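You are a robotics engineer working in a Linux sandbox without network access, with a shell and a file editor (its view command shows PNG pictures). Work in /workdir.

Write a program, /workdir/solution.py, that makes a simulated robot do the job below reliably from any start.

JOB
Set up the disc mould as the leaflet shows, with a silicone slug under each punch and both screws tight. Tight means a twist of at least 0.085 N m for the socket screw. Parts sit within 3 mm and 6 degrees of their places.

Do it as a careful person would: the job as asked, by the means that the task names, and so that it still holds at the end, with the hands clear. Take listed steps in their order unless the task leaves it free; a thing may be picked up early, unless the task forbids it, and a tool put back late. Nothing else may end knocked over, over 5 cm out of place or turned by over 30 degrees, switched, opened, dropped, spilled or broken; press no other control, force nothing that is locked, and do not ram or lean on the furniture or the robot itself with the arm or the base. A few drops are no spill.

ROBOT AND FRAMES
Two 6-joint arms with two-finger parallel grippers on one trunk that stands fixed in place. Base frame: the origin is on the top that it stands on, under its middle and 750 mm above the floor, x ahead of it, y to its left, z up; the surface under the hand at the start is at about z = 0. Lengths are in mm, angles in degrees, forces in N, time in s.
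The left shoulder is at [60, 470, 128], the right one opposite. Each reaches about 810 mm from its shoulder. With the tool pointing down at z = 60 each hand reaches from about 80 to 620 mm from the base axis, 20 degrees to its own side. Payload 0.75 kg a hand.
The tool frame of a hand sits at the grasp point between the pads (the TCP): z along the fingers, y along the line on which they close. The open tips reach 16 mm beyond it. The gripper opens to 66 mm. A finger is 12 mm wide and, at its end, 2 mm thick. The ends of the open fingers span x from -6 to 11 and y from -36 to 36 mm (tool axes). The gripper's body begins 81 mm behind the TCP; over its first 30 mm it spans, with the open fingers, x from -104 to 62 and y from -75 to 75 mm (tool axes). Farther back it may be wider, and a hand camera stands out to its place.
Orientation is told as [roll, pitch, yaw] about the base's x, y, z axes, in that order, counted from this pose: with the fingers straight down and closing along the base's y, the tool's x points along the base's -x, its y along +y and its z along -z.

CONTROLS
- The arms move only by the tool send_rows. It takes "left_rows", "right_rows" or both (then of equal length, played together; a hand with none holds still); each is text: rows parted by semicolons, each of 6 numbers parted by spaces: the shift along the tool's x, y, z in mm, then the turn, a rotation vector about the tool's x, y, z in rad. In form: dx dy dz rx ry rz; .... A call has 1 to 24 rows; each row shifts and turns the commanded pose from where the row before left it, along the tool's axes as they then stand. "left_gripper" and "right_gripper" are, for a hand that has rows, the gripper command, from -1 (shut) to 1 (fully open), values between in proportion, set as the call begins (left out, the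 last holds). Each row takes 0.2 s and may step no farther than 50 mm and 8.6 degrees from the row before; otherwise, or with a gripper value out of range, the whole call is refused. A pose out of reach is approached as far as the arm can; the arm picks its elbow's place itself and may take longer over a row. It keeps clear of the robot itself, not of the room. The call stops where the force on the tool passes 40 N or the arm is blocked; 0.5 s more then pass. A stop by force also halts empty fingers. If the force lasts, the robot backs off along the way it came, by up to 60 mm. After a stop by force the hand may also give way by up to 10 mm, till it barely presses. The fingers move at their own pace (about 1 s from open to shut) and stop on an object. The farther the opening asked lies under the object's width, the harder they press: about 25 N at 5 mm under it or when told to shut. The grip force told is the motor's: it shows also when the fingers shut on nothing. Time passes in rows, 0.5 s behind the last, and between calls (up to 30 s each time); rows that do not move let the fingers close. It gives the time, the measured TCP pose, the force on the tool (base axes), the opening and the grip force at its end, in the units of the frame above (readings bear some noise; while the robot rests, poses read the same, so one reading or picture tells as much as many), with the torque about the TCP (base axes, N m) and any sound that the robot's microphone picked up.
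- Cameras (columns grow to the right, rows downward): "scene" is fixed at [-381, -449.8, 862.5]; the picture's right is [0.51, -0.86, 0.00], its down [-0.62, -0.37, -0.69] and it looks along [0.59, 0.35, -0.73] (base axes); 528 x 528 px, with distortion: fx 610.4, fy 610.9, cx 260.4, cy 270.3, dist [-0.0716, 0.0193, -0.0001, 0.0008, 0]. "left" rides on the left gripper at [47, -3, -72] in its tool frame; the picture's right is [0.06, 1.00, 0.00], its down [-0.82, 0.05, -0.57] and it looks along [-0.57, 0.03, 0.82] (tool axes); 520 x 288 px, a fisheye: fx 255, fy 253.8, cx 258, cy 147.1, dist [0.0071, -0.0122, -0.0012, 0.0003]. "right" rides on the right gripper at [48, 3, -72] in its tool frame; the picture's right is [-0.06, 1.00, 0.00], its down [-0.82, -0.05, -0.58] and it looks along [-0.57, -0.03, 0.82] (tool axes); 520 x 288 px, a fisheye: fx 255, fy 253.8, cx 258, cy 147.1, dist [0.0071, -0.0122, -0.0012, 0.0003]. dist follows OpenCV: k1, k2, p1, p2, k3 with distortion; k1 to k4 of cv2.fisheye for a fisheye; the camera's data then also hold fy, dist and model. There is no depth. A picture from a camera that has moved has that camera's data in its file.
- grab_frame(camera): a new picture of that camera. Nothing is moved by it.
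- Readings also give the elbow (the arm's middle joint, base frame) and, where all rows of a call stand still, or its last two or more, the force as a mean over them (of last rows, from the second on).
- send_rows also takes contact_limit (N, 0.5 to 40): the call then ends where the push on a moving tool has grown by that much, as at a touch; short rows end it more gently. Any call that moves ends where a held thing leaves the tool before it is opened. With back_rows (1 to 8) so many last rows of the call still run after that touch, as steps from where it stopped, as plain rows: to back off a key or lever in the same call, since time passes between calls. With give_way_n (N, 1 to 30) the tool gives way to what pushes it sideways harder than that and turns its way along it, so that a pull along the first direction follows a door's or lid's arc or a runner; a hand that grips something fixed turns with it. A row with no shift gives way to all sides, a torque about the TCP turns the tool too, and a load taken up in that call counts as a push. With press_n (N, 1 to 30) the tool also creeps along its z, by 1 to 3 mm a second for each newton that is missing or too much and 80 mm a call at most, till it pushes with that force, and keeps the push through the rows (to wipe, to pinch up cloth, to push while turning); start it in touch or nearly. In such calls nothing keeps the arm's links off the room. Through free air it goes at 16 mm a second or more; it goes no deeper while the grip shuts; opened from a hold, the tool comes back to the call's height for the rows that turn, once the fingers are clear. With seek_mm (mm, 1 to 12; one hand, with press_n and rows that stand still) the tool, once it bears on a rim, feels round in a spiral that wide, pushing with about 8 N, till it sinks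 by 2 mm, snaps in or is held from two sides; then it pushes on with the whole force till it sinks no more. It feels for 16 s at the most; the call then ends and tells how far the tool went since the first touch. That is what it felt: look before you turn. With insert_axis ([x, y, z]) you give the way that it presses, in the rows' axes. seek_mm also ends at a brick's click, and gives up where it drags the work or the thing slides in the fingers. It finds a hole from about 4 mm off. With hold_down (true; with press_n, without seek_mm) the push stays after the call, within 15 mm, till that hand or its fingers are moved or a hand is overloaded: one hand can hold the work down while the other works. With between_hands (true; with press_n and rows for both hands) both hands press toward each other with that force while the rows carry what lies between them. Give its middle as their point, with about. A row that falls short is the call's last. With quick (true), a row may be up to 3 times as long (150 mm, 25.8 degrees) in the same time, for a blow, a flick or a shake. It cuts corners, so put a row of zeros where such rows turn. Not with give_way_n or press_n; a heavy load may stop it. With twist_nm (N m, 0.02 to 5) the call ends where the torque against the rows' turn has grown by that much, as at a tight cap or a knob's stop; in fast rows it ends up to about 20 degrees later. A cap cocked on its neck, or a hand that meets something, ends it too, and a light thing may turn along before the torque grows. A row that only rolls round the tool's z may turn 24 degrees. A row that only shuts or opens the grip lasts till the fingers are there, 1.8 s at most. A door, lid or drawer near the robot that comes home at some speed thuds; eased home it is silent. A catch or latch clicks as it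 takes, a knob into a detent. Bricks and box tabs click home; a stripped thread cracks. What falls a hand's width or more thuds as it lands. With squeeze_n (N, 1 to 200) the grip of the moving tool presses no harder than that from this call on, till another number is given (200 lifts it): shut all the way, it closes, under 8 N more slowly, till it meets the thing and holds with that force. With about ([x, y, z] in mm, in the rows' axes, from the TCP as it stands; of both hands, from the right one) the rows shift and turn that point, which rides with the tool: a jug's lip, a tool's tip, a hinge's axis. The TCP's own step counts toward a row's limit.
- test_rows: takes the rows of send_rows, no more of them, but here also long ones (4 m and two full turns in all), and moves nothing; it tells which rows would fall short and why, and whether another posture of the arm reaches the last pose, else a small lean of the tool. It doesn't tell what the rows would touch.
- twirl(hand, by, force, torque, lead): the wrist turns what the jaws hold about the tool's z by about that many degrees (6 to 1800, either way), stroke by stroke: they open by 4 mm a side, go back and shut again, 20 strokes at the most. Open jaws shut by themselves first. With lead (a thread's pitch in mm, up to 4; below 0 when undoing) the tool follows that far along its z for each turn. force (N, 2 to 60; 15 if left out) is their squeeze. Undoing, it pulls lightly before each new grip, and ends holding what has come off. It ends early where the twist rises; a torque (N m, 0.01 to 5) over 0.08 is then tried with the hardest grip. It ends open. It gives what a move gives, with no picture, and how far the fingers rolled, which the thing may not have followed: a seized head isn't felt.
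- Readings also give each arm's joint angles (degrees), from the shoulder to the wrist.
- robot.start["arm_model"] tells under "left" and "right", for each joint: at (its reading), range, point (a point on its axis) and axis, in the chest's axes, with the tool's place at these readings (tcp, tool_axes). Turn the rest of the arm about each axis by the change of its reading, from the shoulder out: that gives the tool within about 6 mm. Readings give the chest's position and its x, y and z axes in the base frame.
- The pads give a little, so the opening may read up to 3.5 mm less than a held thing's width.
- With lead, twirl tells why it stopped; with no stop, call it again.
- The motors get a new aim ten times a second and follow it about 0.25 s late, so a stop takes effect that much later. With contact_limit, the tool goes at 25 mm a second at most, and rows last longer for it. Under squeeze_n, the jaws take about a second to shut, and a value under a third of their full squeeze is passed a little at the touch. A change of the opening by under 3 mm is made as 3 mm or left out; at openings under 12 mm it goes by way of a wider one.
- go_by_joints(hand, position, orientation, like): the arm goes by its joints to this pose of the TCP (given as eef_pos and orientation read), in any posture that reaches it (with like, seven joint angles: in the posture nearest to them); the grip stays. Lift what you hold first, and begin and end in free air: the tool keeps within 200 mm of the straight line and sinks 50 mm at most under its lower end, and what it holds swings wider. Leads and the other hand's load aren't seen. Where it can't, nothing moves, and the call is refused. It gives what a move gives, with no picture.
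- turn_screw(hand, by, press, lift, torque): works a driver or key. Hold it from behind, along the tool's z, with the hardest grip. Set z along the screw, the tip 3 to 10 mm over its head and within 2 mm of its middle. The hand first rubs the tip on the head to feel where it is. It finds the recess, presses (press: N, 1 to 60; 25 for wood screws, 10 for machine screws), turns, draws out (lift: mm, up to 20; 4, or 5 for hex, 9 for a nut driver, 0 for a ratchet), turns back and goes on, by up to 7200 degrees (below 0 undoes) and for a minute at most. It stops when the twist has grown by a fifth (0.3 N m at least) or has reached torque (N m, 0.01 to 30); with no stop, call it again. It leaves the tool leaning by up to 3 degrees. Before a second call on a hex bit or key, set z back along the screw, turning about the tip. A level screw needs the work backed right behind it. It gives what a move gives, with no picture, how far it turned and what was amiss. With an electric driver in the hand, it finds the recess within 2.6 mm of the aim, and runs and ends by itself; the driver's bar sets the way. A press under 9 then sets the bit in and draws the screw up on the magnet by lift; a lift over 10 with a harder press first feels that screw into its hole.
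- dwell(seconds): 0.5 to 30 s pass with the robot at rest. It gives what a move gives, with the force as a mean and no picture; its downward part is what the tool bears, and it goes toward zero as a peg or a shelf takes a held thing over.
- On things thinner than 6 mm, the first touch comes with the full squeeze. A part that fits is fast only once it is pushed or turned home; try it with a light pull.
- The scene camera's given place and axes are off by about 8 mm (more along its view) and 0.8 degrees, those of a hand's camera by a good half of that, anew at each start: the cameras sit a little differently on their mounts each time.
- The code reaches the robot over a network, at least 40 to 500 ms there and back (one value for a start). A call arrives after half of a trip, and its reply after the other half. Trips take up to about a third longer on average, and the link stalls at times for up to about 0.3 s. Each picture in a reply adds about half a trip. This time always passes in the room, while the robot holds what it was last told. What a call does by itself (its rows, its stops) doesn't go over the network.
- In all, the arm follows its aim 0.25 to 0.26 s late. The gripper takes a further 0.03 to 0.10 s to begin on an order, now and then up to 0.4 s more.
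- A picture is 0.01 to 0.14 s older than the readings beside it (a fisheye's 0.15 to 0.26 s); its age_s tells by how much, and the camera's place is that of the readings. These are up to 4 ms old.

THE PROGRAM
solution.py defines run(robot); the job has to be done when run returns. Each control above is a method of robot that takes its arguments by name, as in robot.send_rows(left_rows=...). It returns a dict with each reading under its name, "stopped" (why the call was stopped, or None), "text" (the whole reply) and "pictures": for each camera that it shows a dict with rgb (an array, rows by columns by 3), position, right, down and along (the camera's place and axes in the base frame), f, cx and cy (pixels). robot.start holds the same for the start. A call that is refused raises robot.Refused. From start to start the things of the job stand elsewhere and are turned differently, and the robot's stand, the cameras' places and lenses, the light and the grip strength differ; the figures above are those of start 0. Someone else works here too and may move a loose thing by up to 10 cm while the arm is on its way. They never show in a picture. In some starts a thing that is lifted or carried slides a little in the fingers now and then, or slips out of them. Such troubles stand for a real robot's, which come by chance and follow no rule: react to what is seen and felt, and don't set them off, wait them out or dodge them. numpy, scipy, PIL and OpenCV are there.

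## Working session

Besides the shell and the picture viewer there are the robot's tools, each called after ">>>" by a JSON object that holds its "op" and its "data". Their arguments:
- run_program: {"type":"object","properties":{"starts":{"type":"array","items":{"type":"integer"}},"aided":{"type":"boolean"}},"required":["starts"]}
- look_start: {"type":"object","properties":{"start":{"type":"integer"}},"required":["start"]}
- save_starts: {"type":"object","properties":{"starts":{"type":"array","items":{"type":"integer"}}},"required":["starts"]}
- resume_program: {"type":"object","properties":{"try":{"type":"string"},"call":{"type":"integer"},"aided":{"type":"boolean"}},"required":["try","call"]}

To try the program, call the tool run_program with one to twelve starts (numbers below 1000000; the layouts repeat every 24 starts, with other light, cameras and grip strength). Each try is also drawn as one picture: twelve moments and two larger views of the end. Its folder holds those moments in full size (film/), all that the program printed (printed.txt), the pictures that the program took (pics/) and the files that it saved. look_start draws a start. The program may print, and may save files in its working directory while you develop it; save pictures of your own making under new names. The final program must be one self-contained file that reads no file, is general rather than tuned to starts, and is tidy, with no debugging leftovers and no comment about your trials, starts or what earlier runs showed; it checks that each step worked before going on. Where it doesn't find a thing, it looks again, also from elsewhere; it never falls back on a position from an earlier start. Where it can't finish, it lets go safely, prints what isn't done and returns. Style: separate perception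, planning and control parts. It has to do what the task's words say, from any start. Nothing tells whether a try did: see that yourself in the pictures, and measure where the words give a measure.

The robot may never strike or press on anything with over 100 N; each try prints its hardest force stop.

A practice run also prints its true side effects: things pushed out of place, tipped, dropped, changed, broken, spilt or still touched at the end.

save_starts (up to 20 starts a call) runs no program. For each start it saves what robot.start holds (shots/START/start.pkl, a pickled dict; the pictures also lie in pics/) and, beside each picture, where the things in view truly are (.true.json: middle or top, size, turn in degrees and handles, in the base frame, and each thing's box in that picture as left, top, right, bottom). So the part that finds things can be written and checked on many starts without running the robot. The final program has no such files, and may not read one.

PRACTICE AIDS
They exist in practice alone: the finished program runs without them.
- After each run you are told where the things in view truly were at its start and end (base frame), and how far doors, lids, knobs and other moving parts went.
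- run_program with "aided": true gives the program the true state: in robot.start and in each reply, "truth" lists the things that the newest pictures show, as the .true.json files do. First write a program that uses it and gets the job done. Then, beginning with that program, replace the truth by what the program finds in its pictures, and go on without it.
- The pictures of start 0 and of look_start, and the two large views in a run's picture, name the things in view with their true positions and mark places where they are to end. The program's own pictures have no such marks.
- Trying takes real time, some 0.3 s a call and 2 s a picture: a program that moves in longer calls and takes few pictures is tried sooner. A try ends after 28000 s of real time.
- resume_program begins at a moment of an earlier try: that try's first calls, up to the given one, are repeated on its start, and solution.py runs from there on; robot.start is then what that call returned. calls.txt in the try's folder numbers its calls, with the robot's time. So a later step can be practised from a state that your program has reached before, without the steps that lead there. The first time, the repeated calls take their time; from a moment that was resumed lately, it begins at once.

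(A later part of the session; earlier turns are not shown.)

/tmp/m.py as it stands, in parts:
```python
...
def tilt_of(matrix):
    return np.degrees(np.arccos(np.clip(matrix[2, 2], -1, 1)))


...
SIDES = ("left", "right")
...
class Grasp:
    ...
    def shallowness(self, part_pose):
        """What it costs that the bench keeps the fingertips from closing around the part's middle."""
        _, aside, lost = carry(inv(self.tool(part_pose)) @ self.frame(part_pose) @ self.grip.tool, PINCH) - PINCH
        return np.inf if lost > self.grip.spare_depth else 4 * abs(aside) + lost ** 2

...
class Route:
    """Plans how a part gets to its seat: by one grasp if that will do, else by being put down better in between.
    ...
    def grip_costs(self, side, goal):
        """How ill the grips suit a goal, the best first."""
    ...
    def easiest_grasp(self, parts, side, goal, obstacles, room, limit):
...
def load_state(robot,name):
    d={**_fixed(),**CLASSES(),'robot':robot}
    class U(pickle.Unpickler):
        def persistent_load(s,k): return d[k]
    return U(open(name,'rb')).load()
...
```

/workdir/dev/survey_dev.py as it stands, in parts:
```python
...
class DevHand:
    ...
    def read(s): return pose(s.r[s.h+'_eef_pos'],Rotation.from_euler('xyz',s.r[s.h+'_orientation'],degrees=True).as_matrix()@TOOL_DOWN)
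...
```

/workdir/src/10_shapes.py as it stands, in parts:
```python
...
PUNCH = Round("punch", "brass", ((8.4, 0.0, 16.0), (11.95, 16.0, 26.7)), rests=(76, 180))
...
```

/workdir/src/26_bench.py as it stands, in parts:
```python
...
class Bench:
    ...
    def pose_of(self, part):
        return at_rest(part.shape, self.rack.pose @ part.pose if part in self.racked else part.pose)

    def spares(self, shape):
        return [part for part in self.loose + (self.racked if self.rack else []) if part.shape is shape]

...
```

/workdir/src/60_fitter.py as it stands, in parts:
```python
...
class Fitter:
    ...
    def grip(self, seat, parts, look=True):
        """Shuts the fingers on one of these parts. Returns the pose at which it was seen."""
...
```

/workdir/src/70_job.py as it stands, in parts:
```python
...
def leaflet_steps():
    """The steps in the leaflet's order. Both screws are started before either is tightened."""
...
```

```bash
cd /workdir; cat dev/devlib.py; cat tmp/pl2.py; ls runs/049_start134 | head -50; grep -n "rests" src/10_shapes.py
```

```text
# ---- dev only ----
import pickle
np.set_printoptions(precision=2,suppress=True,linewidth=200)
LOG=[];TXT=[]
def note(*a): TXT.append('%4d '%(LOG[-1]['n'] if LOG else 0)+' '.join(str(x) for x in a))
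class Spy:
    def __init__(s,robot): s._r=robot;s.start=robot.start;s.Refused=robot.Refused;s.last=robot.start;s.n=0;s.tag=''
    def __getattr__(s,name):
        f=getattr(s._r,name)
        def g(**k):
            r=f(**k);s.n+=1
            if name=='grab_frame': LOG.append(dict(kind='pic',n=s.n,tag=s.tag,h=k['camera'],r=s.last,pic=r['pictures'][k['camera']],truth=r.get('truth')))
            else:
                rr={a:b for a,b in r.items() if a!='pictures'};LOG.append(dict(kind=name,n=s.n,k=k,r=rr,tag=s.tag))
                if name!='test_rows': s.last=rr
            return r
        return g
def dump(robot,**extra):
    pickle.dump(dict(log=LOG,start=robot.start,**extra),open('log.pkl','wb'));open('notes.txt','w').write('\n'.join(TXT)+'\n')
def tpose(t): return flat_pose(t['centre'][0],t['centre'][1],t['yaw'],t['foot_top_z'][0])
def nominal_mount(start,h):
    p=start['pictures'][h];return inv(read_pose(start,h))@pose(p['position'],Rotation.from_matrix(np.c_[p['right'],p['down'],p['along']]).as_matrix())
DEG=np.array([1,1,1,57.3,57.3,57.3])
NAMES={'cavity insert':INSERT,'retainer plate':RETAINER,'press plate':PRESS_PLATE,'brass punch':PUNCH,'silicone slug':SLUG,'socket screw':SCREW,'guide pillar':PILLAR,'stem thermometer':THERMOMETER,'mould bolster':BOLSTER}
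def true_of(seat,bench):
    T=next((e['truth'] for e in LOG[::-1] if e['kind']=='pic'),None) or [];p=carry(bench.mould.pose,(*seat.place,0))
    return [(t['foot_top_z'],t['tilt'],t['yaw']) for t in T if NAMES.get(t['name']) is seat.shape and norm(t['centre'][:2]-p[:2])<17]
def _fixed():
    d={k:v for k,v in globals().items() if isinstance(v,(Round,Block))}
    d.update({'seat%d'%k:m for k,m in enumerate(SEATS)});return d
CLASSES=lambda:{k:v for k,v in globals().items() if isinstance(v,type) and v.__module__==__name__}
def save_state(F,robot,name):
    ids={id(v):k for k,v in {**_fixed(),**CLASSES()}.items()};ids[id(robot)]='robot'
    class P(pickle.Pickler):
        def persistent_id(s,o): return ids.get(id(o))
    with open(name,'wb') as f:P(f).dump(F)
def load_state(robot,name):
    d={**_fixed(),**CLASSES(),'robot':robot}
    class U(pickle.Unpickler):
        def persistent_load(s,k): return d[k]
    return U(open(name,'rb')).load()
def true_play():
    T={t['name']:t for t in next((e['truth'] for e in LOG[::-1] if e['kind']=='pic'),None) or []}
    if 'mould bolster' in T and 'press plate' in T: return carry(inv(tpose(T['mould bolster'])),T['press plate']['centre'])[:2]+(12,0)
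# usage: pl2.py RUN shape n1,n2.. : find_astray at the logged 'near' calls
exec(open('/workdir/tmp/as.py').read())
import glob,re,time
from multiprocessing import Pool
SH={s.name:(k,s) for k,s in NAMES.items()}
def cases(pat):
    for run in sorted(glob.glob('/workdir/runs/'+pat)):
        for l in open(run+'/notes.txt'):
            m=re.match(r'\s*(\d+) near ([a-z ]+) \[([^\]]*)\] (\d) (.*)',l)
            if m and (len(sys.argv)<3 or m[1] in sys.argv[2].split(',')): yield run,int(m[1]),m[2],np.array(m[3].split(),float),int(m[4]),m[5]
def one(c):
    run,n,name,place,k,old=c;tn,sh=SH[name]
    d=pickle.load(open(run+'/log.pkl','rb'));E=[e for e in d['log'] if e['kind']=='pic' and e['n']<=n][-k:]
    T=sorted([t for e in E for t in e['truth'] if t['name']==tn],key=lambda t:norm(np.array(t['centre'][:2])-place[:2]))
    fs=glob.glob(run+'/state*_*.pkl')
    if fs: st=max((int(f.split('_')[-1][:-4]),f) for f in fs if int(f.split('_')[-1][:-4])<n)[1]
    else: st=run+'/state%s.pkl'%E[0]['tag'].split()[0]
    job=load_state(None,st);B=job.bench;cal=B.calibration;P=[]
    for e in E:
        h=e['h'];p=Picture(e['pic'],h,cal.arms[h].joints(read_pose(e['r'],h)),e['r'][h+'_finger_gap']);p.mask_fingers(cal.mount(h));P.append(p)
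    TXT.clear();t0=time.time()
    part=find_astray(B.views(P),sh,place,[*B.things(),*MAST]);g=''
    if part:
        B.loose.append(part)
        try: g=Route(B,leaflet_steps()[int(E[0]['tag'].split()[0])].seat).grasp([part]);g=(g.side,g.grip.lean,g.spin)
        except Trouble as e: g=e
    return '%s %d %s true %s | new %s %s %s| old %s'%(run[-3:],n,name,T and (np.round(T[0]['centre']),T[0]['tilt']),part and (part.middle.round(),round(tilt_of(part.pose))),TXT[-1][11:],g,old[-38:])
if __name__=='__main__':
    for r in Pool(2).imap(one,list(cases(sys.argv[1]))): print(re.sub(' +',' ',r.replace('array','')),flush=True)
calls.txt
film
film.png
log.pkl
notes.txt
pics
printed.txt
solution.py
state0_0.pkl
state11_648.pkl
state12_684.pkl
state13_731.pkl
state13_759.pkl
state13_780.pkl
state13_794.pkl
state14_844.pkl
state15_899.pkl
state15_922.pkl
state15_936.pkl
state16_1037.pkl
state16_1063.pkl
state16_1089.pkl
state16_1118.pkl
state16_1146.pkl
state16_1172.pkl
state16_1198.pkl
state16_1223.pkl
state16_1249.pkl
state17_1277.pkl
state18_1321.pkl
state18_1343.pkl
state18_1357.pkl
state18_1379.pkl
state18_1423.pkl
state19_1467.pkl
state1_82.pkl
state20_1539.pkl
state20_1562.pkl
state20_1576.pkl
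state2_125.pkl
state2_142.pkl
state3_196.pkl
state3_219.pkl
state3_233.pkl
state4_289.pkl
state4_311.pkl
state4_325.pkl
state4_367.pkl
state4_406.pkl
state4_430.pkl
36:    Its rests are the tilts at which it may lie once it has fallen over.
42:    rests: tuple = ()
119:    rests = ()
212:INSERT = Round("insert", "steel", ((14.75, 0.0, 18.3), (12.25, 18.3, 39.6)), bore=9.0, rests=(90, 180))
213:SLUG = Round("slug", "white", ((8.3, 1.0, 10.3),), rests=(90,))
214:PUNCH = Round("punch", "brass", ((8.4, 0.0, 16.0), (11.95, 16.0, 26.7)), rests=(76, 180))
215:SCREW = Round("screw", "black", ((2.5, 0.0, 19.0), (4.65, 19.0, 26.0)), rests=(83, 180))
216:PILLAR = Round("pillar", "steel", ((5.85, 0.0, 79.3),), rests=(90,))
217:THERMOMETER = Round("thermometer", "white", ((2.9, 0.0, 37.5), (14.6, 37.5, 46.5)), rests=(73, 90, 180))
286:    """The pose of a part that rests on the bench with its middle over this place."""
295:    return min((0, *shape.rests), key=lambda rest: abs(rest - tilt_of(matrix)))
320:    """The nearest pose in which a part rests on the bench."""
```

```bash
cd /workdir; cat src/25_astray.py; cat src/32_plan.py
```

```text
# ======================================================================================================
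# Perception: finding a part that has been dropped, in whatever pose
# ======================================================================================================

PLAIN = (BOLSTER, RETAINER, PRESS_PLATE, RACK)   # things against which a part shows
UNSEEN = 0.3   # the strangeness of a pixel that tells nothing


def mat_region(picture):
    """The pixels within the outline of the mat."""
    mat = cv2.erode((has_colour(picture.rgb, "mat") * picture.clear).astype(np.uint8), np.ones((11, 11)))
    return cv2.fillConvexPoly(mat, cv2.convexHull(cv2.findNonZero(mat)), 1) if mat.any() else mat


def strangeness(view, shape):
    """For each pixel, from 0 to 1: whether it may show a part of this shape that is not among the known things."""
    picture = view.picture
    rows, columns = picture.lens.shape
    rays = 700 * picture.rays(np.dstack(np.meshgrid(np.arange(columns), np.arange(rows))).reshape(-1, 2).astype(float))

    def covered(things, swell):
        return hidden_by(things, rays, np.zeros(3), swell).reshape(rows, columns)

    plain = [thing for thing in view.blockers if thing.shape in PLAIN]
    blind = (picture.clear * mat_region(picture) == 0) | covered([t for t in view.blockers if t not in plain], 2.5)
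    if isinstance(shape, Block):
        return np.where(blind, UNSEEN, has_colour(picture.rgb, shape.colour)).astype(np.float32)
    known = blind.astype(np.uint8)
    for thing in plain:
        known |= covered([thing], 2.5) & ~covered([thing], -2.5)
        for pixel in visible_edges(picture, thing.shape, thing.pose, ())[1]:
            cv2.circle(known, tuple(map(int, np.round(pixel))), 4, 1, -1)
    slope = sum((cv2.Sobel(picture.rgb, -1, *order, scale=0.125) ** 2).sum(2) for order in ((0, 1), (1, 0)))
    grain = max(6.0 ** 2, 16 * np.median(slope[~blind])) if not blind.all() else 1.0
    edges = np.clip(2 * slope / (slope + grain) - 0.6, 0, 1) * (cv2.dilate(known, np.ones((3, 3))) == 0)
    across = int(1.5 * shape.radius * picture.focal[0] / view.camera[2, 3]) | 1
    filled = cv2.morphologyEx(edges, cv2.MORPH_CLOSE, cv2.getStructuringElement(cv2.MORPH_ELLIPSE, (across, across)))
    return np.maximum(filled, UNSEEN * known).astype(np.float32)


class Search:
    """A random search for the poses at which a shape covers what is strange in all the views."""

    def __init__(self, views, shape, others):
        self.views, self.shape, self.others = views, shape, others
        self.maps = [strangeness(view, shape) for view in views]
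        self.random = np.random.default_rng(0)
        skin = shape.skin() - UP * shape.height / 2
        self.body = 0.9 * skin[np.linspace(0, len(skin) - 1, 30).astype(int)]

    def rate(self, middles, turns, blur):
        """How well each pose does. The middles are raised so that the shape stays out of the bench."""
        offsets = self.body @ turns.as_matrix().transpose(0, 2, 1)
        middles[:, 2] = np.maximum(middles[:, 2], -offsets[..., 2].min(1) / 0.9)
        total = -9.0 * inside(self.others, middles)
        for view, strange in zip(self.views, self.maps):
            pixels = view.picture.project(carry(inv(view.camera), middles[:, None] + offsets))
            total = total + np.log(view.picture.sample(pixels, cv2.GaussianBlur(strange, (0, 0), blur)).mean(1) + 0.1)
        return total - len(self.views) * (np.log(UNSEEN + 0.1) + 0.002 * middles[:, 2])

    def bears_out(self, fit):
        """Whether a fit whose edges are faint covers much that is strange."""
        turns = Rotation.from_matrix(fit.pose[None, :3, :3])
        rate = self.rate(Thing(self.shape, fit.pose).middle[None].copy(), turns, 1.5)[0]
        return fit.score > 0.47 and rate > 0.6 * len(self.views)

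    def places(self, low, high, count):
        """The middles that do best within these bounds, well apart from each other."""
        middles = np.vstack([self.random.uniform((*low, -40), (*high, 85), (20000, 3))
                             for _ in range(int(np.prod(high - low) / 200 ** 2) + 1)])
        rates = np.hstack([self.rate(part, Rotation.random(len(part), random_state=self.random), 3.0)
                           for part in np.split(middles, len(middles) // 10000)])
        places = []
        while len(places) < count and rates.max() > -0.2:
            places.append(middles[rates.argmax()])
            rates[norm((middles - places[-1])[:, :2], axis=1) < 35] = -np.inf
        return places

    def poses(self, place, count=2000, keep=60):
        """The poses that do best near a place, each also end over end; for a turned part also all ways round there."""
        size = norm(self.body, axis=1).max()
        middles = place + self.random.normal(0, 5 + size / 4, (count, 3))
        turns = Rotation.random(count, random_state=self.random)
        for scatter in (6.0, 4.0, 3.0, 2.0, 1.5, 1.0):
            best = np.resize(np.argsort(-self.rate(middles, turns, scatter / 2 + 1))[:keep], count)
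            noise = self.random.normal(0, scatter, (2, count, 3)) * (np.arange(count) >= keep)[:, None]
            middles, turns = middles[best] + noise[0], Rotation.from_rotvec(noise[1] / size) * turns[best]
        flips = [pose(rotation=turn((angle, 0, 0))) @ pose(-UP * self.shape.height / 2) for angle in (0, np.pi)]
        poses = [pose(middles[k], turns[k].as_matrix()) @ flip for k in range(0, keep, keep // 6) for flip in flips]
        ways = [(yaw, tilt) for tilt, step in ((18, 72), (54, 40), (88, 30), (126, 45), (165, 120))
                for yaw in range(0, 360, step)]
        return poses + [tilted(self.shape, middles[0], *way) for way in ways if self.shape.rests]


def standing_poses(views, shape, level):
    """The poses at which single views show the top of a shape that stands at this level."""
    cell = 2.5 if isinstance(shape, Block) else 1.0
    return [guess for view in views
            for guess in Overhead(view.picture, view.camera, level + shape.height, cell).matches(shape, 5)
            if has_its_colour(view.picture, shape, inv(view.camera) @ guess, view.blockers)]


def gaps_to(things, points):
    return np.min([thing.shape.distance(carry(inv(thing.pose), points)) for thing in things], axis=0)


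def inside(things, points):
    return np.any([thing.shape.is_solid_at(carry(inv(thing.pose), points)) for thing in things], axis=0)


def settled(shape, matrix, others):
    """The part at this pose, set right; None if it could not stay so, as it floats or lies inside other things.

    A plate is believed all the same: it is hard to mistake, and it pushes other things from their known places.
    """
    middle, plate = UP * shape.height / 2, isinstance(shape, Block)
    if (plate or len(shape.steps) == 1) and tilt_of(matrix) > 100:
        matrix = matrix @ pose(2 * middle, turn((np.pi, 0, 0)))
    part, low, skin = Thing(shape, at_rest(shape, matrix)), Thing(shape, on_bench(shape, matrix)), shape.skin() - middle
    core = carry(matrix, middle + skin - np.clip(skin, -4, 4))
    if core[:, 2].min() < -1 or (not plate and inside(others, core).any()):
        return None
    if not is_propped(shape, matrix) and norm(low.middle - part.middle) < 4:
        return low
    return part if plate or gaps_to(others, carry(matrix, middle + skin)).min() < 7 else None


def share_in(views, points, colour):
    """The mean share of these points that show a colour, among the views that have them in sight."""
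    shares = [colour_share(view.picture, carry(inv(view.camera), points), colour, view.blockers) for view in views]
    return np.mean([share for share in shares if share is not None] or [0])


def has_body_colour(views, part):
    """Whether a part has its colour all along. Steel mirrors what is around it, and is not tested."""
    if isinstance(part.shape, Block):
        return share_in(views, carry(part.pose, part.shape.face()), part.shape.colour) > 0.6
    colour = {SCREW: "dark", SLUG: "white", PUNCH: "brass"}.get(part.shape)
    return not colour or share_in(views, carry(part.pose, axis_of(part.shape)), colour) > 0.5


def find_astray(views, shape, place, others):
    """The part near a place that fits all the views best, or None. It may stand, lie or lean, also on other things."""
    middle, outline = pose(UP * shape.height / 2), replace(shape, aloft=True) if isinstance(shape, Block) else shape

    def fits_from(starts, degrees):
        starts = [start for start in starts if norm((start[:3, 3] - place)[:2]) < 170]
        fits = [fit_views(views, outline, start, spread_in(middle, spread(8, degrees)), COARSE) for start in starts]
        return [fit for fit in fits if fit.seen > 1.3 and has_body_colour(views, Thing(shape, fit.pose))
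                and settled(shape, fit.pose, others)]

    def best_of(fits):
        return sorted(fits, key=lambda fit: -fit.support * (0.7 if is_propped(shape, fit.pose) else 1))[:1]

    levels = {round(thing.place[2] + thing.shape.height) for thing in others if thing.shape in PLAIN
              and thing.shape.distance(carry(inv(thing.pose), [place * (1, 1, 0)]))[0] < 100}
    fits = fits_from([guess for level in {0} | levels for guess in standing_poses(views, shape, level)], (0.5, 0.5, 5))
    search = Search(views, shape, others)
    steps = [*np.diag([0, 0, 0, 0.4, 0.4, 0])[3:5], *np.diag([0, 0, 0, -0.4, -0.4, 0])[3:5],
             *np.outer((-0.25, 0, 0.25), [0, 0, shape.height, 0, 0, 0])]
    for spot in search.places(place[:2] - 100, place[:2] + 100, 3):
        for fit in best_of(fits_from(search.poses(spot), 20)):
            fits += fits_from([fit.pose @ middle @ step_pose(step) @ inv(middle) for step in steps], 20)
    fits = best_of([fit for fit in fits if fit.score > 0.58] or [fit for fit in fits if search.bears_out(fit)])
    note('astray', ['%.2f %.1f %.0f' % (fit.score, fit.seen, fit.support) for fit in fits])  #DEV
    return settled(shape, fits[0].pose, others) if fits else None


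def gleam_map(view, points, across):
    """How much brighter these points of a level are than the mat so many cells across, from 0 to 1; and which show.

    The mast's foot does not count as a blocker, since its shape is wider than it is and would hide what touches it.
    """
    picture, seen_from = view.picture, carry(inv(view.camera), points)
    pixels, blockers = picture.project(seen_from), [thing for thing in view.blockers if thing.shape != MAST[0].shape]
    seen = picture.shows(pixels) & (norm(seen_from, axis=2) < 480)
    seen &= ~hidden_by(blockers, seen_from.reshape(-1, 3), np.zeros(3), -1.5).reshape(seen.shape)
    white = np.where(seen, picture.sample(pixels).min(2), 255).astype(np.float32)
    ground = cv2.morphologyEx(white, cv2.MORPH_OPEN, np.ones((across, across)))
    gleam = np.maximum(white - ground - 8, 0)
    return np.array([seen * gleam / (gleam + 20 + 0.3 * ground), seen], np.float32)


def find_pillar(views, place, reach, yaws=range(0, 180, 2)):
    """A pillar that lies on the mat within this reach of a place, or None.

    Its flanks mirror the mat, so that it has no clear outline. It is found by the bright bar along its top.
    """
    cell, length, radius = 1.0 + reach / 200, PILLAR.height, PILLAR.radius
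    steps = np.arange(-reach - length, reach + length, cell)
    points = np.dstack(np.meshgrid(steps, steps, 1.6 * radius, indexing="ij")) + place * (1, 1, 0)
    gleam, seen = sum(gleam_map(view, points, int(3.2 * radius / cell)) for view in views)
    flanks = np.vstack([axis_of(PILLAR) + (0, side * 2 * radius, 0) for side in (-1, 1)])
    steps = cell * np.arange(-int(0.7 * length / cell), int(0.7 * length / cell) + 1)
    offsets, best = np.dstack(np.meshgrid(steps, steps, 0, indexing="ij")), (0.3, None)
    for yaw in yaws:
        along, aside, _ = np.abs(carry(flat_pose(0, 0, -yaw), offsets)).transpose(2, 0, 1)
        bar = np.clip(length / 2 - along, 0, 1) * np.clip(1.2 - aside / radius, 0, 1)
        beside = (along < length / 2) & (np.abs(aside - 1.6 * radius) < 1.5)
        beyond = (np.abs(along - 0.6 * length) < 5) & (aside < 3)
        kernel = bar / bar.sum() - 0.7 * beside / beside.sum() - 0.4 * beyond / beyond.sum()
        scores = cv2.filter2D(gleam / (seen + 0.2), -1, kernel) * (np.abs(points - place)[..., :2].max(2) < reach)
        lying = resting(PILLAR, points.reshape(-1, 3)[scores.argmax()], yaw, 90)
        if scores.max() > best[0] and share_in(views, carry(lying, flanks), "mat or its sheen") > 0.6:
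            best = (scores.max(), Thing(PILLAR, lying))
    note('gleam %.2f' % best[0], best[1] and best[1].middle)  #DEV
    return best[1]


def follow_pillar(views, pillar):
    """The pose of a lying pillar near its known one, or None. Slanting views mislead along it, so that is kept."""
    yaw, axis = yaw_at(PILLAR, pillar.pose, 90), pillar.pose[:3, 2]
    seen = find_pillar(views, pillar.middle, 12, yaw + np.arange(-8, 9, 2))
    return seen and shifted(seen.pose, axis * (axis @ (pillar.middle - seen.middle)))


# ======================================================================================================
# Planning: clearances and paths
# ======================================================================================================

# Balls (x, y, z, radius) that cover the gripper, in the tool's frame; a finger's y counts from the half opening.
FINGER_BALLS = np.array([(0.5, 1, 14.5, 1.8), (6.5, 1, 14.5, 1.8), (-1, 2.5, 8, 3), (7, 2.5, 8, 3), (-3, 4.5, 0, 4.5),
                         (7, 4.5, 0, 4.5), (-5, 7, -10, 7), (8, 7, -10, 7), (-9, 11, -25, 11), (8, 11, -25, 11),
                         (-12, 13, -45, 16), (12, 13, -45, 16), (0, 13, -62, 20)], float)
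BODY_BALLS = np.array([(0, y, -85, 26) for y in (-62, -31, 0, 31, 62)]
                      + [(x, y, z, 30) for x, z in ((-95, -117), (-68, -122)) for y in (-10, 10)]
                      + [(-35, 0, -115, 32), (48, 0, -82, 19), (0, 0, -120, 40), (0, 0, -160, 40), (0, 0, -200, 42)],
                      float)
LINK_RADIUS = 38.0
SIDE_WALL = -585.0   # the least y that is free, beside the right arm
MOST_OVERHANG = {"left": 150.0, "right": 48.0}


class Space:
    """The room that one hand has among obstacles, with its fingers so far open and perhaps a thing in them."""

    def __init__(self, side, obstacles, opening, held=None):
        self.side, self.arm = side, Arm(side)
        self.obstacles = [*obstacles, *MAST, ARM_FEET[side]]
        fingers = FINGER_BALLS + (0, opening / 2, 0, 0)
        self.balls = np.vstack([fingers, fingers * (1, -1, 1, 1), BODY_BALLS])
        if held is not None:
            skin = carry(held.pose, held.shape.skin())
            self.balls = np.vstack([self.balls, np.c_[skin, np.full(len(skin), 4.0)]])

    def clearance(self, postures):
        """For each posture, the least gap to anything. Past a joint limit it is below zero."""
        centres, limits = [], []
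        for joints in postures:
            _, points, tool = self.arm.chain(joints)
            forearm = points[2] + np.linspace(0, 0.85, 6)[:, None] * (points[4] - points[2])
            centres.append(np.vstack([carry(tool, self.balls[:, :3]), forearm]))
            limits.append(min(5 * self.arm.margin(joints), MOST_OVERHANG[self.side] - self.arm.overhang(joints)))
        centres, radii = np.array(centres), np.r_[self.balls[:, 3], np.full(6, LINK_RADIUS)]
        gaps = np.minimum(centres[..., 2] + np.where(radii > 10, 0, 6), centres[..., 1] - SIDE_WALL)
        flat = centres.reshape(-1, 3)
        for thing in self.obstacles:
            gaps = np.minimum(gaps, thing.shape.distance(carry(inv(thing.pose), flat)).reshape(gaps.shape))
        limits = np.array(limits)
        return np.minimum((gaps - radii).min(1), np.where(limits < 0, limits, np.inf))

    def postures(self, tools):
        """Joints for tool poses, and their clearances; out of reach they are far below zero."""
        postures = [self.arm.joints(tool) for tool in tools]
        reached = [norm(pose_gap(self.arm.tool(joints), tool)[:3]) < 0.5 for joints, tool in zip(postures, tools)]
        return np.array(postures), np.where(reached, self.clearance(postures), -100.0)

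    def passable(self, start, end, slack):
        """Whether the way keeps its distance; near its ends, as much as these ends have will do."""
        count = int(np.abs((end - start) / (3, 3, 3, 8, 6, 10)).max()) + 3
        gaps = self.clearance(np.linspace(start, end, count))
        steps = np.arange(count)
        return np.all(gaps >= np.minimum(slack, np.minimum(gaps[0] + 2 * steps, gaps[-1] + 2 * steps[::-1]) - 1.5))

    def stations(self, start, end):
        """Postures that a path from start to end may go by, the shortest detours first."""
        over = [self.arm.joints(shifted(self.arm.tool(joints), shift + UP * rise))
                for joints in (start, (start + end) / 2, end) for rise in (35, 80, 130)
                for shift in [0 * UP, *ring(0, 0, 0, 0.8 * rise, 6)[0]]]
        high = [np.array([waist, shoulder, elbow, 0, pitch, roll])
                for waist in (start[0], (start[0] + end[0]) / 2, end[0], 40, 65)
                for shoulder, elbow, pitch in ((-8, 100, 105), (-8, 85, 110), (5, 85, 100))
                for roll in (start[5], (start[5] + end[5]) / 2, end[5])]
        options = np.array(over + high)
        options = options[self.clearance(options) > 20]
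        return sorted(options, key=lambda via: effort(start, via) + effort(via, end))

    def path(self, start, end):
        """Stations in joint space after the start."""
        for slack in (20.0, 8.0):
            if self.passable(start, end, slack):
                return [end]
            stations = self.stations(start, end)
            outward, inward = [], []
            for via in stations:
                leaves, arrives = self.passable(start, via, slack), self.passable(via, end, slack)
                if leaves and arrives:
                    return [via, end]
                outward += [via] * bool(leaves)
                inward += [via] * bool(arrives)
            for first, second in sorted(itertools.product(outward[:12], inward[:12]), key=lambda pair: effort(*pair)):
                if self.passable(first, second, slack):
                    return [first, second, end]
        raise Trouble(f"the {self.side} arm finds no free way")


def effort(start, end):
    return norm((end - start) * (1, 1, 1, 0.4, 0.5, 0.15))
```

```bash
cd /workdir; cat tmp/as.py; cat > tmp/t1.py <<'E'
exec(open('/workdir/tmp/as.py').read())
for f in ('049_start134/state16_1037.pkl','049_start134/state16_1063.pkl','049_start129/state16_1786.pkl'):
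    job=load_state(None,'/workdir/runs/'+f);B=job.bench;seat=leaflet_steps()[16].seat
    R=Route(B,seat);parts=B.spares(PUNCH);print(f,[(p.place,tilt_of(p.pose)) for p in parts],job.fitter.failed_grasps)
    for goal in R.goals:
        for side in SIDES:
            c,g=R.easiest_grasp(parts,side,goal,B.keys,18.,np.inf)
            print(goal,side,round(c,1),g and (g.grip.lean,g.spin,round(g.shallowness(B.pose_of(g.part)),1)),[(round(c,1),g.lean) for c,g in R.grip_costs(side,goal)][:14])
E
python tmp/t1.py
```

```text
# usage: as.py RUN state a b shape x y : find_astray on logged pictures
import sys,types,pickle,numpy as np,os
os.system('cd /workdir; cat src/[0-8]*.py dev/devlib.py > /tmp/m.py')
M=types.ModuleType('solution');sys.modules['solution']=M;exec(compile(open('/tmp/m.py').read(),'/tmp/m.py','exec'),M.__dict__)
globals().update({k:v for k,v in M.__dict__.items() if not k.startswith('__')})
def setup(run,state,a,b):
    d=pickle.load(open('/workdir/runs/%s/log.pkl'%run,'rb'));job=load_state(None,'/workdir/runs/%s/state%d.pkl'%(run,state));cal=job.bench.calibration;P=[]
    for e in d['log']:
        if e['kind']=='pic' and a<=e['n']<=b:
            h=e['h'];p=Picture(e['pic'],h,cal.arms[h].joints(read_pose(e['r'],h)),e['r'][h+'_finger_gap']);p.mask_fingers(cal.mount(h));p.raw=e['pic']['rgb'];p.truth=e['truth'];P.append(p)
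    return job,P
049_start134/state16_1037.pkl [(array([120.55, -56.67,  26.7 ]), np.float64(180.0))] [Grasp(part=Thing(shape=Block(name='retainer plate', colour='red', length=160.0, width=50.0, height=12.0, holes=((-36.0, 0.0, 12.9), (0.0, 0.0, 12.9), (36.0, 0.0, 12.9), (-68.0, 13.0, 6.6), (68.0, -13.0, 6.6), (-68.0, -13.0, 3.4), (68.0, 13.0, 3.4)), aloft=False), pose=array([[ -0.16,  -0.67,   0.73, 217.34],
       [  0.99,  -0.11,   0.11,  18.43],
       [  0.  ,   0.74,   0.67,  18.58],
       [  0.  ,   0.  ,   0.  ,   1.  ]])), side='left', grip=Grip(lean=-8, tool=array([[-0.99,  0.  , -0.14,  4.57],
       [ 0.  ,  1.  ,  0.  ,  0.  ],
       [ 0.14,  0.  , -0.99, 18.47],
       [ 0.  ,  0.  ,  0.  ,  1.  ]]), width=50.0, spare_depth=3.5), spin=180, opening=66.0), Grasp(part=Thing(shape=Block(name='retainer plate', colour='red', length=160.0, width=50.0, height=12.0, holes=((-36.0, 0.0, 12.9), (0.0, 0.0, 12.9), (36.0, 0.0, 12.9), (-68.0, 13.0, 6.6), (68.0, -13.0, 6.6), (-68.0, -13.0, 3.4), (68.0, 13.0, 3.4)), aloft=False), pose=array([[ -0.16,  -0.67,   0.73, 217.34],
       [  0.99,  -0.11,   0.11,  18.43],
       [  0.  ,   0.74,   0.67,  18.58],
       [  0.  ,   0.  ,   0.  ,   1.  ]])), side='left', grip=Grip(lean=-8, tool=array([[-0.99,  0.  , -0.14,  4.57],
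       [ 0.  ,  1.  ,  0.  ,  0.  ],
       [ 0.14,  0.  , -0.99, 18.47],
       [ 0.  ,  0.  ,  0.  ,  1.  ]]), width=50.0, spare_depth=3.5), spin=0, opening=66.0), Grasp(part=Thing(shape=Block(name='retainer plate', colour='red', length=160.0, width=50.0, height=12.0, holes=((-36.0, 0.0, 12.9), (0.0, 0.0, 12.9), (36.0, 0.0, 12.9), (-68.0, 13.0, 6.6), (68.0, -13.0, 6.6), (-68.0, -13.0, 3.4), (68.0, 13.0, 3.4)), aloft=False), pose=array([[ -0.16,  -0.67,   0.73, 217.34],
       [  0.99,  -0.11,   0.11,  18.43],
       [  0.  ,   0.74,   0.67,  18.58],
       [  0.  ,   0.  ,   0.  ,   1.  ]])), side='left', grip=Grip(lean=-24, tool=array([[-0.91,  0.  , -0.41,  7.42],
       [ 0.  ,  1.  ,  0.  ,  0.  ],
       [ 0.41,  0.  , -0.91, 16.79],
       [ 0.  ,  0.  ,  0.  ,  1.  ]]), width=50.0, spare_depth=3.5), spin=0, opening=66.0)]
seat left inf None [(np.float64(2.7), 8), (np.float64(4.0), 0), (np.float64(4.2), 16), (np.float64(5.6), -8), (np.float64(5.7), 24), (np.float64(8.1), 32), (np.float64(8.4), -16), (np.float64(10.6), -24)]
seat right inf None [(np.float64(2.7), 8), (np.float64(3.9), 0), (np.float64(4.2), 16), (np.float64(5.4), -8), (np.float64(6.0), 24), (np.float64(6.9), -16), (np.float64(8.4), -24), (np.float64(9.6), 32)]
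0 left inf None [(np.float64(1.5), 0), (np.float64(2.1), -8), (np.float64(2.2), 8), (np.float64(2.9), -16), (np.float64(3.4), 16), (np.float64(3.6), -24), (np.float64(4.3), -32), (np.float64(5.1), -40), (np.float64(6.1), 24), (np.float64(6.9), 32), (np.float64(7.8), 40), (np.float64(8.2), -48), (np.float64(8.6), 48)]
0 right inf None [(np.float64(1.6), 0), (np.float64(2.2), -8), (np.float64(2.3), 8), (np.float64(2.9), -16), (np.float64(3.5), 16), (np.float64(3.6), -24), (np.float64(4.4), -32), (np.float64(5.4), -40), (np.float64(6.1), 24), (np.float64(7.0), 32), (np.float64(8.1), 40), (np.float64(8.4), -48), (np.float64(10.3), 48)]
76 left inf None [(np.float64(2.0), 72), (np.float64(2.0), -80), (np.float64(2.0), 80), (np.float64(2.0), -72), (np.float64(2.7), -88), (np.float64(2.7), 64), (np.float64(2.9), 88), (np.float64(2.9), -64), (np.float64(3.4), -96), (np.float64(3.5), 56), (np.float64(4.1), -104), (np.float64(4.1), 48), (np.float64(4.8), -112), (np.float64(4.8), 40)]
76 right inf None [(np.float64(2.1), 72), (np.float64(2.1), -80), (np.float64(2.1), 80), (np.float64(2.1), -72), (np.float64(2.7), -88), (np.float64(2.7), 64), (np.float64(2.9), 88), (np.float64(3.0), -64), (np.float64(3.4), 56), (np.float64(3.4), -96), (np.float64(4.1), -104), (np.float64(4.1), 48), (np.float64(4.8), -112), (np.float64(5.1), 96)]
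180 left 7.7 (176, 135, np.float64(1.1)) [(np.float64(2.9), 176), (np.float64(3.0), -176), (np.float64(3.6), 168), (np.float64(4.0), -168), (np.float64(4.4), 160), (np.float64(5.2), 152), (np.float64(5.9), 144), (np.float64(6.7), -160), (np.float64(7.9), -152), (np.float64(8.8), -144), (np.float64(9.6), -136), (inf, 136)]
180 right 7.8 (176, 345, np.float64(1.1)) [(np.float64(3.0), 176), (np.float64(3.0), -176), (np.float64(3.7), 168), (np.float64(4.1), -168), (np.float64(4.4), 160), (np.float64(5.1), 152), (np.float64(6.7), -160), (np.float64(6.7), 144), (np.float64(7.9), -152), (np.float64(9.1), -144), (np.float64(11.5), -136), (inf, 136)]
049_start134/state16_1063.pkl [(array([ 99.68, -98.6 ,  26.7 ]), np.float64(180.0))] [Grasp(part=Thing(shape=Block(name='retainer plate', colour='red', length=160.0, width=50.0, height=12.0, holes=((-36.0, 0.0, 12.9), (0.0, 0.0, 12.9), (36.0, 0.0, 12.9), (-68.0, 13.0, 6.6), (68.0, -13.0, 6.6), (-68.0, -13.0, 3.4), (68.0, 13.0, 3.4)), aloft=False), pose=array([[ -0.16,  -0.67,   0.73, 217.34],
       [  0.99,  -0.11,   0.11,  18.43],
       [  0.  ,   0.74,   0.67,  18.58],
       [  0.  ,   0.  ,   0.  ,   1.  ]])), side='left', grip=Grip(lean=-8, tool=array([[-0.99,  0.  , -0.14,  4.57],
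       [ 0.  ,  1.  ,  0.  ,  0.  ],
       [ 0.14,  0.  , -0.99, 18.47],
       [ 0.  ,  0.  ,  0.  ,  1.  ]]), width=50.0, spare_depth=3.5), spin=180, opening=66.0), Grasp(part=Thing(shape=Block(name='retainer plate', colour='red', length=160.0, width=50.0, height=12.0, holes=((-36.0, 0.0, 12.9), (0.0, 0.0, 12.9), (36.0, 0.0, 12.9), (-68.0, 13.0, 6.6), (68.0, -13.0, 6.6), (-68.0, -13.0, 3.4), (68.0, 13.0, 3.4)), aloft=False), pose=array([[ -0.16,  -0.67,   0.73, 217.34],
       [  0.99,  -0.11,   0.11,  18.43],
       [  0.  ,   0.74,   0.67,  18.58],
       [  0.  ,   0.  ,   0.  ,   1.  ]])), side='left', grip=Grip(lean=-8, tool=array([[-0.99,  0.  , -0.14,  4.57],
       [ 0.  ,  1.  ,  0.  ,  0.  ],
       [ 0.14,  0.  , -0.99, 18.47],
       [ 0.  ,  0.  ,  0.  ,  1.  ]]), width=50.0, spare_depth=3.5), spin=0, opening=66.0), Grasp(part=Thing(shape=Block(name='retainer plate', colour='red', length=160.0, width=50.0, height=12.0, holes=((-36.0, 0.0, 12.9), (0.0, 0.0, 12.9), (36.0, 0.0, 12.9), (-68.0, 13.0, 6.6), (68.0, -13.0, 6.6), (-68.0, -13.0, 3.4), (68.0, 13.0, 3.4)), aloft=False), pose=array([[ -0.16,  -0.67,   0.73, 217.34],
       [  0.99,  -0.11,   0.11,  18.43],
       [  0.  ,   0.74,   0.67,  18.58],
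       [  0.  ,   0.  ,   0.  ,   1.  ]])), side='left', grip=Grip(lean=-24, tool=array([[-0.91,  0.  , -0.41,  7.42],
       [ 0.  ,  1.  ,  0.  ,  0.  ],
       [ 0.41,  0.  , -0.91, 16.79],
       [ 0.  ,  0.  ,  0.  ,  1.  ]]), width=50.0, spare_depth=3.5), spin=0, opening=66.0)]
seat left inf None [(np.float64(2.7), 8), (np.float64(4.0), 0), (np.float64(4.2), 16), (np.float64(5.6), -8), (np.float64(5.7), 24), (np.float64(8.1), 32), (np.float64(8.4), -16), (np.float64(10.6), -24)]
seat right inf None [(np.float64(2.7), 8), (np.float64(3.9), 0), (np.float64(4.2), 16), (np.float64(5.4), -8), (np.float64(6.0), 24), (np.float64(6.9), -16), (np.float64(8.4), -24), (np.float64(9.6), 32)]
0 left inf None [(np.float64(1.5), 0), (np.float64(2.1), -8), (np.float64(2.2), 8), (np.float64(2.9), -16), (np.float64(3.4), 16), (np.float64(3.6), -24), (np.float64(4.3), -32), (np.float64(5.1), -40), (np.float64(6.1), 24), (np.float64(6.9), 32), (np.float64(7.8), 40), (np.float64(8.2), -48), (np.float64(8.6), 48)]
0 right inf None [(np.float64(1.6), 0), (np.float64(2.3), -8), (np.float64(2.3), 8), (np.float64(2.9), -16), (np.float64(3.6), 16), (np.float64(3.6), -24), (np.float64(4.4), -32), (np.float64(5.4), -40), (np.float64(6.1), 24), (np.float64(7.0), 32), (np.float64(8.0), 40), (np.float64(8.4), -48), (np.float64(9.0), 48)]
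76 left inf None [(np.float64(2.0), 72), (np.float64(2.0), -80), (np.float64(2.0), 80), (np.float64(2.0), -72), (np.float64(2.7), -88), (np.float64(2.7), 64), (np.float64(2.9), 88), (np.float64(2.9), -64), (np.float64(3.4), -96), (np.float64(3.5), 56), (np.float64(4.1), -104), (np.float64(4.1), 48), (np.float64(4.8), -112), (np.float64(4.8), 40)]
76 right inf None [(np.float64(2.1), 72), (np.float64(2.1), -80), (np.float64(2.1), 80), (np.float64(2.1), -72), (np.float64(2.7), -88), (np.float64(2.8), 64), (np.float64(3.0), -64), (np.float64(3.1), 88), (np.float64(3.4), 56), (np.float64(3.4), -96), (np.float64(4.2), -104), (np.float64(4.3), 48), (np.float64(5.0), 40), (np.float64(5.0), -112)]
180 left 8.3 (176, 0, np.float64(1.1)) [(np.float64(2.9), 176), (np.float64(3.0), -176), (np.float64(3.6), 168), (np.float64(4.0), -168), (np.float64(4.4), 160), (np.float64(5.2), 152), (np.float64(5.9), 144), (np.float64(6.7), -160), (np.float64(7.9), -152), (np.float64(8.8), -144), (np.float64(9.6), -136), (inf, 136)]
180 right 6.9 (176, 270, np.float64(1.1)) [(np.float64(3.0), 176), (np.float64(3.1), -176), (np.float64(3.7), 168), (np.float64(4.2), -168), (np.float64(4.4), 160), (np.float64(5.1), 152), (np.float64(6.3), 144), (np.float64(6.9), -160), (np.float64(7.9), -152), (np.float64(8.8), -144), (np.float64(9.9), -136), (inf, 136)]
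049_start129/state16_1786.pkl [(array([ 240.46, -139.18,   26.7 ]), np.float64(180.0))] []
seat left inf None [(np.float64(2.9), 8), (np.float64(4.4), 16), (np.float64(6.2), 0), (np.float64(6.4), 24), (np.float64(7.2), -8), (np.float64(8.7), 32), (np.float64(8.7), -16), (np.float64(10.5), -24)]
seat right inf None [(np.float64(2.7), 8), (np.float64(3.9), 0), (np.float64(4.2), 16), (np.float64(5.3), -8), (np.float64(6.4), 24), (np.float64(6.8), -16), (np.float64(8.2), -24), (np.float64(9.6), 32)]
0 left inf None [(np.float64(1.5), 0), (np.float64(2.2), -8), (np.float64(2.2), 8), (np.float64(2.9), -16), (np.float64(3.2), 16), (np.float64(3.6), -24), (np.float64(4.7), -32), (np.float64(6.0), 24), (np.float64(6.2), -40), (np.float64(6.9), 32), (np.float64(7.7), 40), (np.float64(8.6), 48), (np.float64(9.4), -48)]
0 right inf None [(np.float64(1.5), 0), (np.float64(2.2), -8), (np.float64(2.2), 8), (np.float64(2.8), -16), (np.float64(3.5), 16), (np.float64(3.5), -24), (np.float64(4.2), -32), (np.float64(4.9), -40), (np.float64(6.1), 24), (np.float64(7.0), 32), (np.float64(7.9), 40), (np.float64(8.0), -48), (np.float64(9.0), 48)]
76 left inf None [(np.float64(2.0), 72), (np.float64(2.0), -80), (np.float64(2.0), 80), (np.float64(2.0), -72), (np.float64(2.7), -88), (np.float64(2.7), 64), (np.float64(2.8), 88), (np.float64(2.8), -64), (np.float64(3.4), -96), (np.float64(3.5), 56), (np.float64(4.1), -104), (np.float64(4.4), 48), (np.float64(4.7), 96), (np.float64(4.9), -56)]
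76 right inf None [(np.float64(2.0), 72), (np.float64(2.0), -80), (np.float64(2.1), 80), (np.float64(2.1), -72), (np.float64(2.7), 64), (np.float64(2.7), -88), (np.float64(3.0), 88), (np.float64(3.0), -64), (np.float64(3.4), -96), (np.float64(3.4), 56), (np.float64(4.0), -104), (np.float64(4.1), 48), (np.float64(4.7), -112), (np.float64(4.8), 40)]
180 left 12.4 (160, 270, np.float64(2.7)) [(np.float64(2.9), 176), (np.float64(3.0), -176), (np.float64(3.7), 168), (np.float64(3.9), -168), (np.float64(4.5), 160), (np.float64(5.2), 152), (np.float64(6.2), -160), (np.float64(6.8), 144), (np.float64(7.8), -152), (np.float64(8.7), -144), (np.float64(9.5), -136), (inf, 136)]
180 right 6.8 (176, 300, np.float64(1.1)) [(np.float64(2.9), 176), (np.float64(3.0), -176), (np.float64(3.7), 168), (np.float64(4.1), -168), (np.float64(4.4), 160), (np.float64(5.1), 152), (np.float64(5.8), 144), (np.float64(6.7), -160), (np.float64(7.9), -152), (np.float64(8.8), -144), (np.float64(12.1), -136), (inf, 136)]
```

```bash
cd /workdir; ls dev; grep -l load_state dev/*.py; cat $(grep -l load_state dev/e*.py | tail -1); cat dev/e20.py; sed -n 275,328p src/10_shapes.py; cat tmp/ml.py
```

```text
base0.py
base1.py
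base2.py
bol.py
common.py
cover.py
cstat.py
devlib.py
e1.py
e10.py
e11.py
e12.py
e13.py
e14.py
e15.py
e2.py
e20.py
e21.py
e22.py
e23.py
e24.py
e25.py
e26.py
e27.py
e28.py
e29.py
e3.py
e30.py
e31.py
e4.py
e4lib.py
e5.py
e6.py
e7.py
e8.py
e9.py
fing.py
kin.py
lagview.py
meas.py
off.py
r1.py
r2.py
survey_dev.py
t1.py
t2.py
util.py
vis0.py
dev/devlib.py
dev/e11.py
dev/e12.py
dev/e13.py
dev/e14.py
dev/e20.py
dev/e22.py
dev/e23.py
dev/e24.py
dev/r2.py
RESUME=None
def checkpoint(job,step,trouble):
    robot=job.hands.of['left'].robot;k=leaflet_steps().index(step);robot.tag='%d %s'%(k,step)
    if not trouble and k not in SAVED:
        SAVED.add(k);save_state(job,robot,'state%d.pkl'%k);open('steps.txt','a').write('%d %s call %d\n'%(k,step,robot.n))
        if k==1: note('cal',[job.bench.calibration.errors[h][:8] for h in SIDES]);note([(t.shape.name[:4],t.place[:2].round().tolist()) for t in job.bench.things()])
        if k%4==1: finish(job,robot)
    if trouble: print(k,str(trouble)[:44])
SAVED=set()
def finish(job,robot): dump(robot,cal=(job.bench.calibration.errors,job.bench.calibration.mounts),B=job.bench.mould and job.bench.mould.pose)
def run(robot):
    import traceback
    robot=Spy(robot);job=Job(robot)
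    try:
        if RESUME:
            job=load_state(robot,'/workdir/runs/%s/state%d.pkl'%RESUME)
        prepare(job,robot)
        try: job.work()
        except Trouble as e: note('END',e);print('END',robot.tag,str(e)[:60])
        job.stand_down();print('open',len(job.open_steps))
    except Exception: note(traceback.format_exc());print('CRASH',robot.tag)
    finally: finish(job,robot)
def prepare(job,robot): pass
# experiment: the retainer is twisted to the end of its play before the screws are tightened
_do=Job.do
def do(self,step):
    k=leaflet_steps().index(step)
    if k in (9,10) and k not in TWISTED:
        TWISTED.add(k);seat=SEATS[3];m=self.members[seat];ms=self.bench.mould.members;i=ms.index(m);ms.remove(m)
        try:
            self.fitter.grip(seat,[Thing(RETAINER,self.bench.mould.pose@m.pose)]);h=self.hands.at_work
            s=1 if int(abs(self.scout.start['right_eef_pos'][0]*10))%2 else -1
            h.nudge(*[ROLL*s*1.0]*4,ROLL*0,ROLL*0);note('twisted',s);self.fitter.let_go()
        except Trouble as e: note('twist failed',e);self.hands.withdraw()
        ms.insert(i,m)
    _do(self,step)
TWISTED=set();Job.do=do
RESUME=None
def checkpoint(job,step,trouble):
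    robot=job.hands.of['left'].robot;k=leaflet_steps().index(step);robot.tag='%d %s'%(k,step)
    if not trouble and k not in SAVED:
        SAVED.add(k);save_state(job,robot,'state%d.pkl'%k);open('steps.txt','a').write('%d %s call %d\n'%(k,step,robot.n))
        if k==1: note('cal',[job.bench.calibration.errors[h][:8] for h in SIDES]);note([(t.shape.name[:4],t.place[:2].round().tolist()) for t in job.bench.things()])
        if k%4==1: finish(job,robot)
    if trouble: print(k,str(trouble)[:44])
SAVED=set()
def finish(job,robot): dump(robot,cal=(job.bench.calibration.errors,job.bench.calibration.mounts),B=job.bench.mould and job.bench.mould.pose)
def run(robot):
    import traceback
    robot=Spy(robot);job=Job(robot)
    try:
        if RESUME:
            job=load_state(robot,'/workdir/runs/%s/state%d.pkl'%RESUME)
        prepare(job,robot)
        try: job.work()
        except Trouble as e: note('END',e);print('END',robot.tag,str(e)[:60])
        job.stand_down();print('open',len(job.open_steps))
    except Exception: note(traceback.format_exc());print('CRASH',robot.tag)
    finally: finish(job,robot)
def prepare(job,robot): pass
    def seen_from(self, frame):
        return Thing(self.shape, inv(frame) @ self.pose)


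def tilted(shape, middle, yaw, tilt):
    """The pose of a part with its middle at this place, and its top tilted toward this yaw."""
    tilting = pose(rotation=turn((0, np.radians(tilt), 0)))
    return flat_pose(*middle[:2], yaw, middle[2]) @ tilting @ pose(-UP * shape.height / 2)


def resting(shape, place, yaw, tilt):
    """The pose of a part that rests on the bench with its middle over this place."""
    if not tilt:
        return flat_pose(*place[:2], yaw)
    sunk = tilted(shape, (*place[:2], 0), yaw, tilt)
    outline = [(radius, 0, z) for radius, low, high in shape.steps for z in (low, high)]
    return shifted(sunk, -UP * carry(sunk, outline)[:, 2].min())


def nearest_rest(shape, matrix):
    return min((0, *shape.rests), key=lambda rest: abs(rest - tilt_of(matrix)))


def yaw_at(shape, matrix, tilt):
    """The way in which a part points at this tilt. A turned part that stands has no yaw."""
    if isinstance(shape, Block):
        return yaw_of(matrix)
    return np.degrees(np.arctan2(matrix[1, 2], matrix[0, 2])) if tilt % 180 else 0.0


def is_propped(shape, matrix):
    """Whether a part could not rest at this tilt on a level."""
    return abs(nearest_rest(shape, matrix) - tilt_of(matrix)) > 10


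def at_rest(shape, matrix):
    """The pose with its tilt set right, unless the part is propped."""
    propped = is_propped(shape, matrix)
    if propped and isinstance(shape, Block):
        return matrix
    tilt = tilt_of(matrix) if propped else nearest_rest(shape, matrix)
    return tilted(shape, Thing(shape, matrix).middle, yaw_at(shape, matrix, tilt), tilt)


def on_bench(shape, matrix):
    """The nearest pose in which a part rests on the bench."""
    tilt = nearest_rest(shape, matrix)
    return resting(shape, Thing(shape, matrix).middle, yaw_at(shape, matrix, tilt), tilt)


MAST = (Thing(Round("mast", "grey", ((51.0, 0.0, 42.0), (37.0, 42.0, 102.0))), pose()),
        Thing(Round("pole", "grey", ((21.0, 0.0, 600.0),)), pose((-3, 0, 95), turn((0, np.radians(-18), 0)))))
ARM_FOOT = Round("arm's foot", "black", ((108.0, 0.0, 78.0), (50.0, 78.0, 150.0)))
ARM_FEET = {"left": Thing(ARM_FOOT, pose((60, 470, 0))), "right": Thing(ARM_FOOT, pose((60, -470, 0)))}
# usage: ml.py RUN:a-b[,RUN:a-b] [cols] [zoom] : montage of logged pictures
import sys,pickle,cv2,numpy as np
cols=int(sys.argv[2]) if len(sys.argv)>2 else 3; zoom=len(sys.argv)>3
ims=[]
for spec in sys.argv[1].split(','):
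    run,r=spec.split(':');a,b=map(int,r.split('-'))
    d=pickle.load(open('/workdir/runs/%s/log.pkl'%run,'rb'))
    for e in d['log']:
        if e['kind']=='pic' and a<=e['n']<=b:
            im=cv2.cvtColor(np.asarray(e['pic']['rgb'],np.uint8),cv2.COLOR_RGB2BGR)
            if zoom: im=cv2.resize((255*(im[60:170,205:315]/255.)**0.6).astype(np.uint8),None,fx=3,fy=3,interpolation=cv2.INTER_CUBIC)
            cv2.putText(im,'%s %d'%(run[-3:],e['n']),(5,18),0,0.6,(0,255,255),2);ims.append(im)
while len(ims)%cols: ims.append(0*ims[0])
cv2.imwrite('/workdir/tmp/v.png',np.vstack([np.hstack(ims[k:k+cols]) for k in range(0,len(ims),cols)]));print(len(ims))
```

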